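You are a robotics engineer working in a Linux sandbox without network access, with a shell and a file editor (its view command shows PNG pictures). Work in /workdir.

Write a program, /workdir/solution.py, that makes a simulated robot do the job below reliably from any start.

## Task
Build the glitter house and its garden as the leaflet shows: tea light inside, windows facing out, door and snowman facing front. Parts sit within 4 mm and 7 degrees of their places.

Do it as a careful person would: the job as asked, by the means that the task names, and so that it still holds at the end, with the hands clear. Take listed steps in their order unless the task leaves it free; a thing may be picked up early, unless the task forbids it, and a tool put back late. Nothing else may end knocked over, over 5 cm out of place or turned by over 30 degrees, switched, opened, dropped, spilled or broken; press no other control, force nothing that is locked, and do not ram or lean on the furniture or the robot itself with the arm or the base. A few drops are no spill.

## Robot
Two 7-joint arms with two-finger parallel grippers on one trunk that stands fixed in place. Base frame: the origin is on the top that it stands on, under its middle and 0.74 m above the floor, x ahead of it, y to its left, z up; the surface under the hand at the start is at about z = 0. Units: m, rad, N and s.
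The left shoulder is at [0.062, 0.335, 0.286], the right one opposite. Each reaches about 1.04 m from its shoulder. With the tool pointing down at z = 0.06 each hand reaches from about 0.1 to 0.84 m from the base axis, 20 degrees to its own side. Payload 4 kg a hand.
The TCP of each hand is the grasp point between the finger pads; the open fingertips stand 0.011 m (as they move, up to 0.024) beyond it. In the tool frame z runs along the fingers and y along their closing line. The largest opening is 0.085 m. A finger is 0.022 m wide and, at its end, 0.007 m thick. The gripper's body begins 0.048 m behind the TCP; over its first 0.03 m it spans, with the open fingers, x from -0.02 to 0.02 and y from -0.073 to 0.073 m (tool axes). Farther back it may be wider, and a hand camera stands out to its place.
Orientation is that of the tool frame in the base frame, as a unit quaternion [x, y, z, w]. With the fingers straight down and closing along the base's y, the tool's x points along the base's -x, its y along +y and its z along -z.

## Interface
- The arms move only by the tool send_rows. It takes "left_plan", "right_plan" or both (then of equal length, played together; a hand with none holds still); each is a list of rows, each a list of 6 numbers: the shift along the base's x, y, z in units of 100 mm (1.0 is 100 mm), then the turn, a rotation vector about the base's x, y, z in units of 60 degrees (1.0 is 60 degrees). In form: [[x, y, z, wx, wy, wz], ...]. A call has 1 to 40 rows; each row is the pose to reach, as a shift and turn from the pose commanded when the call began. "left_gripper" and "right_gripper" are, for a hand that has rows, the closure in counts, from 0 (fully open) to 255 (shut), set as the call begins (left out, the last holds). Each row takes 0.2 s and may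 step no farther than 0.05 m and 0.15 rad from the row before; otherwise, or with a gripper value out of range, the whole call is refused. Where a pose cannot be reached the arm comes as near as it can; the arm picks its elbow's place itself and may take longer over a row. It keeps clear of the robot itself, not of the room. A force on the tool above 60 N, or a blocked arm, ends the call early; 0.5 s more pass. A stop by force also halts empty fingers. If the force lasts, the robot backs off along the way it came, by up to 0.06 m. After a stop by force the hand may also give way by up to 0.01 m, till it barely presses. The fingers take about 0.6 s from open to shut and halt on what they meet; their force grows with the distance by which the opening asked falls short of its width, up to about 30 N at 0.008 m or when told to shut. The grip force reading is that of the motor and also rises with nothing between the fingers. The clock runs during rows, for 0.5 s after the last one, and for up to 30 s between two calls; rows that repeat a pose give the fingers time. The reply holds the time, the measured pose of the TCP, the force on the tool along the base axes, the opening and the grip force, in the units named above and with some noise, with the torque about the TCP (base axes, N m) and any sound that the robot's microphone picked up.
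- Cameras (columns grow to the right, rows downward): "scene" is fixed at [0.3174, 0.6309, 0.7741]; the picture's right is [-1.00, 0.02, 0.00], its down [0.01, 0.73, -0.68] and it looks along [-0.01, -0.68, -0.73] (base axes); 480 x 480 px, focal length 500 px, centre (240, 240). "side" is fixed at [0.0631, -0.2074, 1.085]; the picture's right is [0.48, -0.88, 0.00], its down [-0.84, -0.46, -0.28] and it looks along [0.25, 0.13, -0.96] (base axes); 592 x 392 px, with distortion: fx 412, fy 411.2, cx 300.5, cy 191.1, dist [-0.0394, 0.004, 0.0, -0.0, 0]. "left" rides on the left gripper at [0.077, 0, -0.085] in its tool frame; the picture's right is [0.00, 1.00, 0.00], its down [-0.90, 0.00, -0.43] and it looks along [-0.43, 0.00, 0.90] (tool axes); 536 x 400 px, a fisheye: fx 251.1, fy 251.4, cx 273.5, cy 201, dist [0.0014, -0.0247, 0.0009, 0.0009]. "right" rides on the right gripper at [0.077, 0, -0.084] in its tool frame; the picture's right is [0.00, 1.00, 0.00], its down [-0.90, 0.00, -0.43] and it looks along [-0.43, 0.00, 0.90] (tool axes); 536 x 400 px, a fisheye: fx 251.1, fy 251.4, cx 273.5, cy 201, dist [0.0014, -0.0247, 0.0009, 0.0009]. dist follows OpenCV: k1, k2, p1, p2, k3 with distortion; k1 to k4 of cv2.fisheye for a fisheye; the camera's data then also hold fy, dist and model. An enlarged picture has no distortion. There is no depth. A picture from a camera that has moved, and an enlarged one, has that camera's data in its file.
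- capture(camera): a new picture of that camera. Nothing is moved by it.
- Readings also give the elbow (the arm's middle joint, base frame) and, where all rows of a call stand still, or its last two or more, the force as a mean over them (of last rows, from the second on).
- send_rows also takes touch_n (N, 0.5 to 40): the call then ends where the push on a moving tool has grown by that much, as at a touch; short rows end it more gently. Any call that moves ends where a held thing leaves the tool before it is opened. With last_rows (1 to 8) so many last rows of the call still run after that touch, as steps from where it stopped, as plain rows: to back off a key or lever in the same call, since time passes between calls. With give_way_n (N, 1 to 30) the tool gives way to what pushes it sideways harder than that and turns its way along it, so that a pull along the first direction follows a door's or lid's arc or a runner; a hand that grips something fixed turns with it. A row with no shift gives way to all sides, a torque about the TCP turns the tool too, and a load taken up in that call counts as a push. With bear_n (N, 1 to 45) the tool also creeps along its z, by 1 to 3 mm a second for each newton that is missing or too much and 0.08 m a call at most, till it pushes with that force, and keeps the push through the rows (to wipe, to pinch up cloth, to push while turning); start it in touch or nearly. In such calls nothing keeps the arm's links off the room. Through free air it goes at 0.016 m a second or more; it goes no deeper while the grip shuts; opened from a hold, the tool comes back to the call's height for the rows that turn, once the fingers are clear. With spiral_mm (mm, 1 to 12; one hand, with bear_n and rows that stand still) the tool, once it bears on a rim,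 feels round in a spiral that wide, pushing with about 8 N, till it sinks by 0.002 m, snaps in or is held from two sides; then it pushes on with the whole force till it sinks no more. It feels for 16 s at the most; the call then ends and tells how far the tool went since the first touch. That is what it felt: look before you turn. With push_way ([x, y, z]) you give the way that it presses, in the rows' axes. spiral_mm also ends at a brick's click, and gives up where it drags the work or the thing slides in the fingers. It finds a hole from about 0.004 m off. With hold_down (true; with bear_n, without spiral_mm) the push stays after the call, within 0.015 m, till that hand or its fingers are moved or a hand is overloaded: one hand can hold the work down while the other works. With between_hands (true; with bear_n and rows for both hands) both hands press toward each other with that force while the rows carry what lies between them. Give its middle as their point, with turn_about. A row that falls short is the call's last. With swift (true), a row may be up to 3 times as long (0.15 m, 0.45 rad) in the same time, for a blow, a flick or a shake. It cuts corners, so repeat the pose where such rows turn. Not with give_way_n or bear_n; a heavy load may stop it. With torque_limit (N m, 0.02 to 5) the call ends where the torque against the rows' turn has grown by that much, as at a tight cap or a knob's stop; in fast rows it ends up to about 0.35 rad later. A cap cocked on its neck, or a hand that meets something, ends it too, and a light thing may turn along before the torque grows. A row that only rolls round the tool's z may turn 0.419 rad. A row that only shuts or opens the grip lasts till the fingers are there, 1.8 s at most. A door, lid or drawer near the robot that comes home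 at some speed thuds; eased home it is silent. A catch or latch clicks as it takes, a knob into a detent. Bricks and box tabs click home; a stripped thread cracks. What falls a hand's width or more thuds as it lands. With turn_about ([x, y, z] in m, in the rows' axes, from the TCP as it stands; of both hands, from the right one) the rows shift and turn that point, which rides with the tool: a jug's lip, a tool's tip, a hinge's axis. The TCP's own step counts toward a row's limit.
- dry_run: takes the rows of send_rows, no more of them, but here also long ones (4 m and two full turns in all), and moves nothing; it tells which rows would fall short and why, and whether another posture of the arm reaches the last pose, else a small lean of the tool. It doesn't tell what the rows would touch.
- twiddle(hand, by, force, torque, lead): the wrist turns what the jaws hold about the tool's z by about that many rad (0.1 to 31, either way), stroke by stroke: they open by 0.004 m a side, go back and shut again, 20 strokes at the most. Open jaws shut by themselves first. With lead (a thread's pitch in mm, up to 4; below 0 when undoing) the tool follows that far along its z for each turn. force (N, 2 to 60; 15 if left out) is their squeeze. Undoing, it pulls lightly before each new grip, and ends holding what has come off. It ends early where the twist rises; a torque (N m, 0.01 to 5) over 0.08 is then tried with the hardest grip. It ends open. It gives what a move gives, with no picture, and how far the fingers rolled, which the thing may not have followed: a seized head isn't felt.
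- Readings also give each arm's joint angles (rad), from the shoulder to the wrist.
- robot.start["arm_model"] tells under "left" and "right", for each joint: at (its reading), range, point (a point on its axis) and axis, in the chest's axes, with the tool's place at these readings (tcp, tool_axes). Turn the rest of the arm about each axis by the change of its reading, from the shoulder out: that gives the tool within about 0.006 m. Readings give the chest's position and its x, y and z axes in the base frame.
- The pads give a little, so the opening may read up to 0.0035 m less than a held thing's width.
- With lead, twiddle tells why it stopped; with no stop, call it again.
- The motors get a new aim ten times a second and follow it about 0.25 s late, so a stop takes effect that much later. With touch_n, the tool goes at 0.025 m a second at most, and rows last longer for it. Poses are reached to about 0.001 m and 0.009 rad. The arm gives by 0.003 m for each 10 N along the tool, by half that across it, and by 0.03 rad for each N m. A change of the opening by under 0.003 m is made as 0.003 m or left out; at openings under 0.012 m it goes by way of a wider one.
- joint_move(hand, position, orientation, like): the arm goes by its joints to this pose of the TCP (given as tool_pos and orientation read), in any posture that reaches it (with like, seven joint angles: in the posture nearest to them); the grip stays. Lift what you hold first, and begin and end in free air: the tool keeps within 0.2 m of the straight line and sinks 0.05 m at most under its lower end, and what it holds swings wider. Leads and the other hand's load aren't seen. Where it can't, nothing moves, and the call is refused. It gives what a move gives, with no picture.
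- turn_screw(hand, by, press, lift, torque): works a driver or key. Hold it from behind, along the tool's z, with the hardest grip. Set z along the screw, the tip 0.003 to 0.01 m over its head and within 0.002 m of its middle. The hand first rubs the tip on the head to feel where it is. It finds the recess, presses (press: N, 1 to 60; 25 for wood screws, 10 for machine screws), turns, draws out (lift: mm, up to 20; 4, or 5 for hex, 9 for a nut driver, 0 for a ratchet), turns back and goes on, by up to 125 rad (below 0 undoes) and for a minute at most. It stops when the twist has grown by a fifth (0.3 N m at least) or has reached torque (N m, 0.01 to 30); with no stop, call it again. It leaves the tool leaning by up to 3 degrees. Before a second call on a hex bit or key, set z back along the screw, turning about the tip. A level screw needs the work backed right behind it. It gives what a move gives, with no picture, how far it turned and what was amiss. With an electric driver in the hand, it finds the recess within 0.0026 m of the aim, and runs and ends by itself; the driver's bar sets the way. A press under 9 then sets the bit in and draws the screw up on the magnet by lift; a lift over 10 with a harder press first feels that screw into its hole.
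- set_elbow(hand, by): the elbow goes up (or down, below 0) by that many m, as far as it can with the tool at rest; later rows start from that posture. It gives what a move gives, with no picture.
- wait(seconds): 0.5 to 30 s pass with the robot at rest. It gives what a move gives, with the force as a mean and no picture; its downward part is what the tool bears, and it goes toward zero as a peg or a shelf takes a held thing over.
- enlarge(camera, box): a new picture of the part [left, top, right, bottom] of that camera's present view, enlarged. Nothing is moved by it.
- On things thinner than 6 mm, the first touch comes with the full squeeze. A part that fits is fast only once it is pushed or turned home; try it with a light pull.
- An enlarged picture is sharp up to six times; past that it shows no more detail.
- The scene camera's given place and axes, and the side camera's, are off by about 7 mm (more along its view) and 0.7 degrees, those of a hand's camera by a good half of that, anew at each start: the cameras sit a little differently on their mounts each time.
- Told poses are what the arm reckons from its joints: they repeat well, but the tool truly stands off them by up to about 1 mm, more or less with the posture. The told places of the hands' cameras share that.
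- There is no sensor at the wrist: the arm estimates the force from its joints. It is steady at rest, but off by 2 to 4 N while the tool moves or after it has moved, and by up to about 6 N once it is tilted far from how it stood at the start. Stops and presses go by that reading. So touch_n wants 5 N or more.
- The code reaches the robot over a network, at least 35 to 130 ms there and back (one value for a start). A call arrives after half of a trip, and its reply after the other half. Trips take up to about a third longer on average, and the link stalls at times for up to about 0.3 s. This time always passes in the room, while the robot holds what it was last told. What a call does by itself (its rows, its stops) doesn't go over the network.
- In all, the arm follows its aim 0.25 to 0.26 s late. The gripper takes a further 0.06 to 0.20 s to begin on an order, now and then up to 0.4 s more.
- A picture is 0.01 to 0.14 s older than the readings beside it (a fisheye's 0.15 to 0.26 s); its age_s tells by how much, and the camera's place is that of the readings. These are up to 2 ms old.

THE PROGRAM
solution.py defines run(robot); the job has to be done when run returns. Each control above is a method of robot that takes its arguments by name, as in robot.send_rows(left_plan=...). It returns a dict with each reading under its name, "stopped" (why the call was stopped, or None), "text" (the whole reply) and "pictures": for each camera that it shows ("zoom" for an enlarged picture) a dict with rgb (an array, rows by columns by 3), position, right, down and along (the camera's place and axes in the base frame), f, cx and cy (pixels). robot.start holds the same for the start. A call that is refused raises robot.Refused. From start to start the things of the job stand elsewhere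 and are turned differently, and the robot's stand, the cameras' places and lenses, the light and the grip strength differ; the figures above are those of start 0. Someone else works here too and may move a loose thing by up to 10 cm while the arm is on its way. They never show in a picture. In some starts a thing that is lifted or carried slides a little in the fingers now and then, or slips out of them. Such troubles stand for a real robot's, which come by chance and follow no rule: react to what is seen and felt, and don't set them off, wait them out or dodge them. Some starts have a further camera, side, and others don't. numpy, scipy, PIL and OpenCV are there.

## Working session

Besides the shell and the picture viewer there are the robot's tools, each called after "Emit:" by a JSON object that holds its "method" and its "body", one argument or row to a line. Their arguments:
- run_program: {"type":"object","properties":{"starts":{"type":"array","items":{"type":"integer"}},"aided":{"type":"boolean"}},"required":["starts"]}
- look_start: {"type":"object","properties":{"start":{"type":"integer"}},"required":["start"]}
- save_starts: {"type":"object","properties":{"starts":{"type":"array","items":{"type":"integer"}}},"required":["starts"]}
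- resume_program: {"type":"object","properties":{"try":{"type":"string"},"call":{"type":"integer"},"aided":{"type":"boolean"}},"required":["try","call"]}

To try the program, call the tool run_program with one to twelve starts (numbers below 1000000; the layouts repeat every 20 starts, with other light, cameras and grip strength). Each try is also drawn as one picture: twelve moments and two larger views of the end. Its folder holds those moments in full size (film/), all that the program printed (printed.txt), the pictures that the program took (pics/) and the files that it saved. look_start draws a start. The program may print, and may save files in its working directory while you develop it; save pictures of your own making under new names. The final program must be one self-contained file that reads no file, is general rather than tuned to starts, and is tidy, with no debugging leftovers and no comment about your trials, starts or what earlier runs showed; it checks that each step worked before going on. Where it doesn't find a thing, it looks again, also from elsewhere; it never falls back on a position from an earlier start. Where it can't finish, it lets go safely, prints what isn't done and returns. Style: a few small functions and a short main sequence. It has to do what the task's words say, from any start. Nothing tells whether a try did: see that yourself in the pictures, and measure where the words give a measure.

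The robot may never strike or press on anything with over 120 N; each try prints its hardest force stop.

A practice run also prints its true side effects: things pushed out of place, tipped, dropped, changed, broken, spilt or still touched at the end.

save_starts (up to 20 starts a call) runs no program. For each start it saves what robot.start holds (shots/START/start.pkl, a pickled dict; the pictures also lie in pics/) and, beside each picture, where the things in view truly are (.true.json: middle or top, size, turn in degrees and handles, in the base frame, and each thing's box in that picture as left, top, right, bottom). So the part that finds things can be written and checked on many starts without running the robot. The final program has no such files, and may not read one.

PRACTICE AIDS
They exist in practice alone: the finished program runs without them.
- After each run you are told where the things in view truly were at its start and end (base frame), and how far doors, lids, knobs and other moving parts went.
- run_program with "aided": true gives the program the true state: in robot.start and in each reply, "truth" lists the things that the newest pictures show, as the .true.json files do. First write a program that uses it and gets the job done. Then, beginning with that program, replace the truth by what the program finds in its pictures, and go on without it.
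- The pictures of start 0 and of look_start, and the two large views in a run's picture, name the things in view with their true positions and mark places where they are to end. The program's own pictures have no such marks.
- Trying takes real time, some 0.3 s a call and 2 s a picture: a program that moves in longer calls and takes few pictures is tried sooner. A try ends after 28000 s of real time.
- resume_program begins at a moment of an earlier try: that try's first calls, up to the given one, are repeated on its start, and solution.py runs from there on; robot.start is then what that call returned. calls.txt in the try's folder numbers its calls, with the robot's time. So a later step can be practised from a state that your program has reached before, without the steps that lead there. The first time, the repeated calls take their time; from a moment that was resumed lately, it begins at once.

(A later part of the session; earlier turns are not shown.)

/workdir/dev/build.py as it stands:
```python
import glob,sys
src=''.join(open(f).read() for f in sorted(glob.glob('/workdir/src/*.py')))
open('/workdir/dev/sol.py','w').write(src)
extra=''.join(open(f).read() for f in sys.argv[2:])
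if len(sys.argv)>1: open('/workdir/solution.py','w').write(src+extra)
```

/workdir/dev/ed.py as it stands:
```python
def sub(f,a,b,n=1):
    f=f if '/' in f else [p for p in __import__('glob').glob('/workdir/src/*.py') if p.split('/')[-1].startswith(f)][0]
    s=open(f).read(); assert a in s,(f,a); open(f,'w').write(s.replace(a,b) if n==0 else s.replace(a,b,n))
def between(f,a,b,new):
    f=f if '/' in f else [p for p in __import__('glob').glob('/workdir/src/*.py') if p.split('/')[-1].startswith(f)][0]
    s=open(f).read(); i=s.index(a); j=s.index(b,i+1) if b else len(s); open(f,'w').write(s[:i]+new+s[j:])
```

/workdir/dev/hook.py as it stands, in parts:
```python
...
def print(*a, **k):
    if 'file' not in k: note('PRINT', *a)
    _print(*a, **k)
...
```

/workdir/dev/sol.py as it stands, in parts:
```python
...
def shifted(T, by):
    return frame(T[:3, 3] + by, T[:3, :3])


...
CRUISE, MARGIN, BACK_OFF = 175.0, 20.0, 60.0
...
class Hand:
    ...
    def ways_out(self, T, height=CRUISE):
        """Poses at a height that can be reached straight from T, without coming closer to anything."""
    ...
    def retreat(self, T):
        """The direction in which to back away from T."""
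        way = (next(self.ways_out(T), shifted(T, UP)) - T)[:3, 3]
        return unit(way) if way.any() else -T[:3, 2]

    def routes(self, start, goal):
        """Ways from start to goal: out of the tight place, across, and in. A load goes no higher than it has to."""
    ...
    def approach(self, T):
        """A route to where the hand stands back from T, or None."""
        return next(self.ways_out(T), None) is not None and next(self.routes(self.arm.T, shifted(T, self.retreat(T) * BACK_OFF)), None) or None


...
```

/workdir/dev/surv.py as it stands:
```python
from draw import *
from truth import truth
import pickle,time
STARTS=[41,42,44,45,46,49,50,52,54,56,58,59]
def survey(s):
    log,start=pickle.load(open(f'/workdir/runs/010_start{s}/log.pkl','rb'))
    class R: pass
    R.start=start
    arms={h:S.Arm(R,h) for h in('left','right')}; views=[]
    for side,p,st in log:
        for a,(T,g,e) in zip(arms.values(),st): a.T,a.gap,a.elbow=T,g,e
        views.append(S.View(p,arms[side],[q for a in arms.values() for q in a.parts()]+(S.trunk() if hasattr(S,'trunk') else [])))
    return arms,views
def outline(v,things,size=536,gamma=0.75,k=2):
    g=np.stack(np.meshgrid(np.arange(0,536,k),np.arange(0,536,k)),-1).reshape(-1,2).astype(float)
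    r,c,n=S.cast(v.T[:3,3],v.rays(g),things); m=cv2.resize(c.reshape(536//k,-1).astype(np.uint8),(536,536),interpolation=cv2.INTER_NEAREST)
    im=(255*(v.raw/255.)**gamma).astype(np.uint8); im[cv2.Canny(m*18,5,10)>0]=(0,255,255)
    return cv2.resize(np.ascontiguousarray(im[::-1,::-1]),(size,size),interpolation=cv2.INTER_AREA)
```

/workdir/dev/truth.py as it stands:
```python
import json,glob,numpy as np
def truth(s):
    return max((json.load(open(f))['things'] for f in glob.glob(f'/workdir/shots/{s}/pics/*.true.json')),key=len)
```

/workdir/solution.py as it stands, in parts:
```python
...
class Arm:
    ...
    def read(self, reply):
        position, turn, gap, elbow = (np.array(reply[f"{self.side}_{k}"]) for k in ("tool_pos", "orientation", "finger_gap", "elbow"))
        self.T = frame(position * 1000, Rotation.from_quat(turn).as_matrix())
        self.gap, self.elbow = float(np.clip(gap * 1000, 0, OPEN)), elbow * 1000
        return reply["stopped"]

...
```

```bash
cat /tmp/bash_jobs.1000/1175a15e4048/stdout /tmp/bash_jobs.1000/1175a15e4048/stderr; cat /workdir/dev/fake.py
```

```text
    street lamp:l l15/15 r8.0/4.7 s0.65/0.36 h20 t1
    snowman head:r l30/30 r8.0/8.0 s0.81/0.52 h14 t1
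    right fence:r l15/15 r8.0/5.8 s0.76/0.69 h20 t1
   clock 1167 cpu 58
16 tour 14
    tea light:r l15/15 r8.0/4.4 s0.71/0.55 h11 t2
    back wall:l l15/15 r8.0/8.0 s0.55/0.47 h20 t0
    left wall:r l15/15 r8.0/5.1 s0.68/0.49 h86 t1
    roof:r l4/15 r8.0/8.0 s0.55/0.59 h14 t0
    right green :r l15/15 r8.0/8.0 s0.59/0.50 h20 t0
    street lamp:l l15/15 r8.0/3.2 s0.72/0.68 h20 t1
    snowman body:r l45/45 r7.1/5.4 s0.81/0.52 h44 t3
    snowman head:r l15/15 r8.0/8.0 s0.98/0.34 h14 t2
    left fence:l*wall rack l30/30 r8.0/8.0 s0.70/0.43 h17 t2
    left fence:l l15/15 r8.0/2.9 s0.70/0.99 h20 t1
    right fence:l l30/30 r8.0/5.9 s0.74/0.61 h20 t1
   clock 1229 cpu 66
17 tour 14
    tea light:l l46/45 r5.5/3.9 s0.49/0.69 h11 t2
    roof:r l19/15 r8.0/8.0 s0.49/0.37 h14 t0
    right green :r l15/15 r8.0/8.0 s0.66/0.47 h20 t0
    street lamp:l l15/15 r8.0/4.7 s0.60/0.52 h20 t1
    snowman body:r l45/45 r8.0/5.4 s0.86/0.52 h44 t2
    snowman head:r l15/15 r8.0/8.0 s0.79/0.27 h14 t1
    left fence:l*wall rack l30/30 r8.0/8.0 s0.69/0.43 h17 t2
    left fence:l l15/15 r8.0/2.9 s0.69/0.73 h20 t1
    right fence:l l30/30 r8.0/5.9 s0.78/0.67 h20 t1
   clock 1217 cpu 60
18 tour 14
    tea light:l*table l41/0 r4.2/8.0 s0.70/0.65 h8 t18
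    tea light:l l60/30 r8.0/4.2 s0.74/0.51 h11 t4
    roof:r l20/15 r8.0/8.0 s0.61/0.65 h14 t0
    right green :r l15/15 r8.0/8.0 s0.49/0.50 h20 t0
    snowman body:r l30/30 r7.3/5.6 s0.65/0.56 h17 t1
    snowman head:l l15/15 r8.0/8.0 s0.84/0.60 h17 t1
    left fence:l l15/15 r8.0/2.9 s0.91/0.96 h20 t1
    right fence:l l30/30 r8.0/5.9 s0.68/0.62 h20 t1
   clock 1211 cpu 75
19 tour 14
    back wall:l l15/15 r8.0/8.0 s0.75/0.55 h20 t0
    door wall:r l15/15 r8.0/8.0 s0.70/0.70 h20 t1
    roof:r l32/30 r8.0/8.0 s0.58/0.73 h14 t0
    left green t:l l15/15 r8.0/8.0 s0.27/0.65 h20 t1
    street lamp:r l30/30 r8.0/1.1 s0.86/0.49 h20 t1
    snowman body:r l15/15 r8.0/5.7 s0.50/0.41 h17 t4
    snowman head:r l30/30 r3.8/2.5 s0.84/0.53 h14 t1
    left fence:r l15/15 r8.0/2.9 s0.73/0.39 h20 t1
    right fence:r*wall rack l30/30 r8.0/8.0 s0.08/0.29 h17 t1
    right fence:l l15/15 r8.0/5.8 s0.82/0.52 h20 t1
   clock 1221 cpu 58

real	9m56.251s
user	19m11.345s
sys	0m0.944s
# kinematic stand-in for the robot, to test the planning on all layouts
from kit_truth import *
import time
ARG=sys.argv[1:]
def true_pose(s,name,shape):
    t=[t for t in truth(s) if t['name']==name][0]; c=np.array(t['centre'])*1000; mid=shape.middle.copy()
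    if 'head' in name: mid[:2]=0
    if t['tilt']==0: return S.pose(*c,t['yaw'])@S.pose(*-mid)
    rng=np.random.default_rng(s+int(os.environ.get('SEED',0)))
    R=S.pose(yaw=t['yaw'],roll=t['tilt']) if 'roof' in name else S.pose(yaw=t['yaw']+180*(s in (17,5))+(0 if 'SEED' not in os.environ else rng.uniform(-12,12)),roll=t['tilt'])@S.pose(yaw=rng.uniform(-60,60)+180)
    return R,c
import os
class FA(S.Arm):
    clock=0
    def follow(self,poses,gap=None,**o):
        prev=self.T
        for T in poses:
            assert S.norm(T[:3,3]-prev[:3,3])<50 and S.turn_between(T,prev)<8.59; prev=T
        FA.clock+=0.2*len(poses)+0.8
        self.T=poses[-1]; self.elbow=self.raised_elbow(self.T)
        if gap is not None: self.gap=gap
    def reaches(self,poses): return True
    def holds(self): self.gap=self.width; return True
    def reset_posture(self): self.T=self.home; self.elbow=self.raised_elbow(self.T)
class FB(S.Builder):
    def view(self,arm,*a): FA.clock+=2; return S.Thing("",None,arm.camera())
    def check(self,*a): pass
    def measure(self,*a): FA.clock+=4
_choose=S.Planner.choose
def choose(self):
        part=self.part; t0=time.time(); p=_choose(self)
        if not p:
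            print('    NO PLAN',part.name,round(time.time()-t0),part.middle().round())
            if 'WHY' in os.environ:
                rows=[]
                for c,arm,g in self.takes(part.grips+part.spare_grips):
                    T=part.T@g.T; h=S.Hand(arm,g.width+S.PLAY,[]); low=h.lowest(T)
                    if low>0 and arm.strain(T)<1.1: rows.append((min((round(S.Hand(arm,g.width+S.PLAY,[t]).clearance(T,8),1),t.name) for t in self.obstacles[arm]),round(low),arm.side,round(arm.strain(T),2),arm.waypoint(T)[0][3:].round(),round(self.tightness(arm,g.width,T),1)))
                for r in sorted(rows,key=lambda r:-r[0][0])[:8]: print('     ',*r)
            return p
        ob=self.obstacles[p.arm]; g=p.giver or p
        a,b=part.T@g.grip.T,S.hand_pose(p)
        r=[S.Hand(q.arm,q.grip.width+S.PLAY,self.obstacles[q.arm]).clearance(T,8) for q,T in ((g,a),(p,b))]
        txt=f"{part.name[:12]}:{'H' if p.giver else ''}{p.arm.side[0]}{'*'+p.support.name if p.support is not part.support else ''} l{S.angle(a[:3,2],-S.UP):.0f}/{S.angle(b[:3,2],-S.UP):.0f} r{r[0]:.1f}/{r[1]:.1f} s{g.arm.strain(a):.2f}/{p.arm.strain(b):.2f} h{S.hover_height(p,part,ob)} t{time.time()-t0:.0f}"
        if S.hover_height(p,part,ob)>120: txt+=str([(t.name,round(S.Hand(p.arm,p.grip.width,[t],(part.shape,S.inv(p.grip.T))).clearance(S.hand_pose(p,140),5))) for t in ob if S.Hand(p.arm,p.grip.width,[t],(part.shape,S.inv(p.grip.T))).clearance(S.hand_pose(p,140),5)<5])+str(p.arm.waypoint(b)[0].round())
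        if 'ALL' in os.environ or min(r)<2.5 or '*' in txt or ':H' in txt or 'l0/0' not in txt or time.time()-t0>8: print('   ',txt,flush=True)
        return p
S.Planner.choose=choose
if 'DEAD' in os.environ:
    _de=S.Planner.dead_end; _wk=S.Planner.workable
    def de(self,plan):
        new=plan.seat.tobytes() not in self.rooms; r=_de(self,plan)
        if new: print('      dead',r,plan.seat[:3,3].round(),plan.seat[:3,2].round(1))
        return r
    S.Planner.dead_end=de
    def wk(self,plan):
        r=_wk(self,plan); print('        workable',bool(r),plan.arm.side,plan.arm.waypoint(self.part.T@plan.grip.T)[0].round(),plan.arm.waypoint(S.hand_pose(plan))[0].round()); return r
    S.Planner.workable=wk
_travel=S.Cell.travel
def travel(self,arm,goal,gap=None):
    r=_travel(self,arm,goal,gap)
    if not r and 'TRAV' in os.environ:
        h=self.hand(arm,gap); print('      no way',arm.side,arm.waypoint(arm.T)[0].round(),arm.waypoint(goal)[0].round(),len(list(h.ways_out(arm.T))),len(list(h.ways_out(goal))),round(arm.strain(goal),2),self.other(arm).T[:3,3].round())
    return r
S.Cell.travel=travel
LF={1:(452,-10),2:(488,26),4:(487,9),5:(489,17),6:(491,6),9:(499,-96),10:(497,14),12:(498,-8),14:(451,-67),18:(448,148),19:(398,-12),16:(401,148)}
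TR={1:(280,-686),9:(324,-736),14:(284,-735),16:(232,-535),18:(280,-535),19:(222,-634),15:(334,-586),13:(281,-641)}
S.Arm=FA; S.fit=S.refine=lambda *a,**k:[1]
for s in map(int,ARG):
    class R: start=pickle.load(open(f'/workdir/shots/{s}/start.pkl','rb'))
    b=FB(R); tn={t.name:t for t in true_things(s)}; FA.clock=0; t0=time.time()
    b.base.T=tn['snowy base'].T; b.racks[0].T=tn['left rack'].T; b.racks[1].T=tn['right rack'].T
    lf=S.Thing('leaflet',S.leaflet_shape(),S.pose(*LF.get(s,(max(b.base.T[0,3]+125,[t for t in true_things(s) if t.name=='door wall'][0].T[0,3]+122),b.base.T[1,3]+15,-90))[:2],0,-90))
    b.scene=[b.base,*b.racks,lf,S.Thing('room wall',S.Shape([(S.CREAM,S.box((0,50),(-900,900),(0,700)))]),S.pose(max(b.base.T[0,3]+350,lf.T[0,3]+228)))]
    b.scene.append(S.Thing('tray',S.Shape([(S.UNKNOWN,S.box((-141,141),(-123,123),(0,70)))],10),S.pose(*TR.get(s,(lf.T[0,3]-160,round((b.racks[1].T[1,3]+315)/50)*50-636)),0,-90)))
    for p in b.parts:
        if p.carrier is None:
            T=true_pose(s,{'tea light':'battery tea light','roof':'house roof'}.get(p.name,p.name),p.shape)
            p.T=S.set_down(p.shape,T[0][None,:3,:3],T[1][None,:2],b.scene)[0] if isinstance(T,tuple) else T
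    b.scene+=b.parts
    for a in b.arms: a.reset_posture()
    ONLY=os.environ.get('ONLY')
    print(s,'tour',len(b.tour()) if not ONLY else '')
    try:
        for p in b.parts:
            if p.carrier is None and not ONLY: b.look_at(p,22,[b.look_at(p,22)])
        for p in b.parts:
            if 'FLAT' in os.environ and any(k in p.name for k in os.environ['FLAT'].split(',')):
                rng=np.random.default_rng(s+int(os.environ.get('SEED',0))); tilt,roll=p.rests[rng.integers(len(p.rests))]
                R=S.pose(yaw=rng.uniform(0,360),roll=tilt)@S.pose(yaw=rng.uniform(-1,1)*roll*('roof' not in p.name)+90*rng.integers(4)*('lamp' in p.name))
                spots=b.free_spots(p); p.put(S.set_down(p.shape,R[None,:3,:3],np.array([spots[rng.integers(4)]],float),b.scene)[0]); print('  flat',p.name,tilt,p.middle().round())
            if ONLY and not any(k in p.name for k in ONLY.split(',')): p.put(p.support.T@p.seats[0],p.support); continue
            try: b.install(p)
            except S.Stuck as e: print('   STUCK',e); p.put(p.support.T@p.seats[0],p.support)
    except (S.Trouble,S.Stuck) as e: print('   TROUBLE',e)
    print('   clock',round(FA.clock),'cpu',round(time.time()-t0),flush=True)
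```

```bash
cat /tmp/a.txt /tmp/b.txt | grep -E "tour|STUCK|NO PLAN|TROUBLE|:H|head|tea light|Error|no clear" | awk '/tour/{printf "\n%s:", $1; next}{gsub(/^ +/,""); gsub(/snowman /,""); printf " [%s]", $0}' | cut -c1-230
```

```text
0: [tea light:l l15/15 r8.0/4.4 s0.57/0.58 h11 t4] [head:r l40/45 r4.3/8.0 s0.71/0.68 h14 t1]
1: [tea light:l l15/15 r8.0/4.4 s0.64/0.53 h11 t4] [head:r*table l22/60 r3.5/8.0 s0.53/0.87 h8 t5]
2: [head:r l37/45 r3.6/1.6 s0.97/0.98 h14 t1]
3: [tea light:l l15/15 r8.0/4.4 s0.59/0.60 h11 t4] [head:l l15/15 r8.0/8.0 s0.67/0.48 h14 t1]
4: [tea light:l l15/15 r8.0/4.4 s0.61/0.47 h11 t4] [head:r l67/15 r3.7/8.0 s0.93/0.48 h14 t2]
5: [tea light:l l15/15 r8.0/4.4 s0.65/0.55 h11 t5]
6: [head:r l15/15 r6.9/8.0 s0.65/0.25 h14 t2]
7: [tea light:l l15/15 r8.0/4.4 s0.70/0.44 h11 t4] [head:r l45/45 r8.0/8.0 s0.57/0.64 h14 t1]
8: [tea light:l l30/30 r8.0/4.2 s0.61/0.57 h11 t3]
9: [head:r l15/15 r7.8/8.0 s0.46/0.43 h17 t1]
10: [tea light:l l46/45 r8.0/3.9 s0.63/0.60 h11 t2] [head:l*table l40/45 r4.4/8.0 s0.62/0.49 h8 t10]
11: [tea light:l l30/30 r8.0/4.2 s0.64/0.53 h11 t2] [head:l l30/30 r8.0/3.6 s0.42/0.70 h14 t2]
12: [tea light:l l15/15 r8.0/4.4 s0.62/0.55 h11 t3] [head:r l30/30 r8.0/8.0 s0.68/0.59 h14 t1]
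13: [head:r l45/45 r8.0/8.0 s0.71/0.60 h14 t1]
14: [head:r l45/45 r8.0/8.0 s0.77/0.69 h14 t1]
15: [tea light:l l15/15 r8.0/4.4 s0.59/0.44 h11 t3] [head:r l30/30 r8.0/8.0 s0.81/0.52 h14 t1]
16: [tea light:r l15/15 r8.0/4.4 s0.71/0.55 h11 t2] [head:r l15/15 r8.0/8.0 s0.98/0.34 h14 t2]
17: [tea light:l l46/45 r5.5/3.9 s0.49/0.69 h11 t2] [head:r l15/15 r8.0/8.0 s0.79/0.27 h14 t1]
18: [tea light:l*table l41/0 r4.2/8.0 s0.70/0.65 h8 t18] [tea light:l l60/30 r8.0/4.2 s0.74/0.51 h11 t4] [head:l l15/15 r8.0/8.0 s0.84/0.60 h17 t1]
19: [head:r l30/30 r3.8/2.5 s0.84/0.53 h14 t1]
```

```bash
cd /workdir/dev; cat > _e.py <<'EOF'
from ed import *
sub('e','''        return next(self.ways_out(T), None) is not None and next(self.routes(self.arm.T, shifted(T, self.retreat(T) * BACK_OFF)), None) or None''',
'''        if next(self.ways_out(T), None) is None:
            return None
        return next(self.routes(self.arm.T, shifted(T, self.retreat(T) * BACK_OFF)), None)''')
EOF
python3 _e.py; python3 build.py; cat t_survey.py | head -50
```

```text
from snap import *
import glob,time
from multiprocessing import Pool
from surv import survey,STARTS
from truth import truth
NM={'tea light':'battery tea light','roof':'house roof','base':'snowy base'}
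def err(t,st):
    n=NM.get(t.name,t.name.replace('left ','').replace('right ','')); m=t.middle()
    return min((np.array(q['centre'])*1000-m for q in truth(st%20) if q['name']==n),key=S.norm)
def one(run):
    t0=time.time()
    views,st=(survey(run)[1],run) if isinstance(run,int) else (Snap(run,2).views,int(run.split('start')[1]))
    c=S.Cell(R); c.arms=sorted({v.arm for v in views},key=lambda a:a.side); c.tour=lambda:views
    c.find_base(); out=f"{run} base {err(c.base,st)[:2].round(1)}"
    for rack in reversed(c.racks):
        a=c.spot(rack,views); S.refine(views,c.with_riders(rack),c.scene,(8,4,2,1))
        out+=f" {a:.2f} {err([p for p in c.parts if p.carrier is rack][0],st)[:2].round(1)}"
    for p in sorted((p for p in c.parts if p.carrier is None),key=lambda p:-p.shape.radius):
        a=c.spot(p,views); out+=f" | {p.name[-4:]} {a:.2f} {S.norm(err(p,st)):.0f}"
    return out+f" t{time.time()-t0:.0f}"
if __name__=='__main__':
  with Pool(2) as p: print(*p.map(one,[r.split('/')[-1] for r in sorted(glob.glob('/workdir/runs/015_*'))]+STARTS,1),sep='\n')
```

```bash
cd /workdir/dev; export OMP_NUM_THREADS=1 OPENBLAS_NUM_THREADS=1; time timeout 570 python3 t_survey.py | cut -c1-200
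```

```text
015_start21 base [0.1 0.3] 0.28 [-1.   0.7] 0.33 [-0.1 -1.1] | roof 0.66 3 | ight 0.67 1 | body 0.35 2 | head 0.45 3 t42
015_start23 base [0.1 0. ] 0.26 [-0.7 -1. ] 0.32 [0.8 0.7] | roof 0.73 3 | ight 0.58 1 | body 0.23 5 | head 0.36 2 t43
015_start25 base [ 0.3 -0.6] 0.31 [-0.2 -0.6] 0.33 [0.8 0.2] | roof 0.61 2 | ight 0.63 1 | body 0.37 0 | head 0.28 2 t41
015_start28 base [ 0.5 -0.8] 0.31 [ 0.  -0.1] 0.27 [0.4 0.1] | roof 0.75 2 | ight 0.66 1 | body 0.43 2 | head 0.47 2 t43
015_start36 base [0.3 0.4] 0.25 [-0.3  0.9] 0.25 [0.2 1.3] | roof 0.56 2 | ight 0.59 1 | body 0.43 1 | head 0.43 1 t41
015_start37 base [ 1.1 -1. ] 0.30 [0.8 1.1] 0.32 [ 2.  -0.7] | roof 0.58 1 | ight 0.36 2 | body 0.45 1 | head 0.39 1 t44
015_start38 base [-0.3 -0.1] 0.31 [0.6 0.9] 0.25 [0.2 0.3] | roof 0.73 4 | ight 0.53 1 | body 0.42 3 | head 0.53 2 t44
015_start39 base [-0.7  0.8] 0.29 [-0.2  0.5] 0.38 [-1.4  0.3] | roof 0.77 3 | ight 0.61 2 | body 0.40 2 | head 0.32 3 t45
41 base [-0.2  0.5] 0.24 [0.2 0.8] 0.34 [-0.8 -0.4] | roof 0.67 1 | ight 0.67 1 | body 0.39 6 | head 0.45 3 t39
42 base [-0.3 -0.3] 0.19 [-2.7  0.7] 0.27 [-0.5  0.5] | roof 0.68 2 | ight 0.46 2 | body 0.35 4 | head 0.50 3 t37
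44 base [-0.  -0.1] 0.24 [-0.7  0.9] 0.25 [-1.5  2.5] | roof 0.71 3 | ight 0.57 1 | body 0.37 2 | head 0.31 4 t40
45 base [0.5 0.9] 0.22 [-0.9 -1. ] 0.30 [0.5 1.2] | roof 0.55 4 | ight 0.61 1 | body 0.30 4 | head 0.31 2 t40
46 base [-0.5 -0.3] 0.18 [ 2.2 -1.5] 0.27 [ 0.8 -0.2] | roof 0.62 1 | ight 0.55 4 | body 0.33 0 | head 0.33 2 t39
49 base [-0.8 -0.8] 0.29 [-0.9 -0.2] 0.18 [ 1.6 -0. ] | roof 0.67 2 | ight 0.57 2 | body 0.45 3 | head 0.28 1 t38
50 base [-0.4  0.2] 0.27 [ 0.4 -0.3] 0.22 [-0.   1.3] | roof 0.66 5 | ight 0.50 4 | body 0.42 1 | head 0.53 3 t37
52 base [0.9 0.8] 0.24 [ 1.3 -0.4] 0.20 [-0.2  2.4] | roof 0.70 6 | ight 0.53 2 | body 0.40 4 | head 0.42 2 t39
54 base [-0.8  0.5] 0.27 [-2.1  0.1] 0.30 [-0.4 -0.2] | roof 0.74 3 | ight 0.65 2 | body 0.39 4 | head 0.28 5 t38
56 base [-0.1 -0.9] 0.26 [-0.1 -0.8] 0.18 [-0.3  0.1] | roof 0.67 2 | ight 0.48 2 | body 0.37 2 | head 0.52 1 t37
58 base [-0.3 -0.2] 0.28 [ 0.6 -0.3] 0.22 [-0.5 -0.5] | roof 0.74 3 | ight 0.48 1 | body 0.39 3 | head 0.49 1 t37
59 base [ 0.4 -1. ] 0.22 [-0.5  1.3] 0.32 [ 1.1 -0.7] | roof 0.53 21 | ight 0.47 4 | body 0.19 7 | head 0.23 6 t37
real	6m43.919s
user	12m48.016s
sys	0m19.708s
```

```bash
cd /workdir/dev; python3 build.py x hook.py; python3 -c "
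import ast;ast.parse(open('/workdir/solution.py').read());print('ok')"; wc /workdir/solution.py; ls /workdir/runs | tail -3
```

```text
ok
 1769 11882 94877 /workdir/solution.py
023_start73
023_start75
023_start78
```

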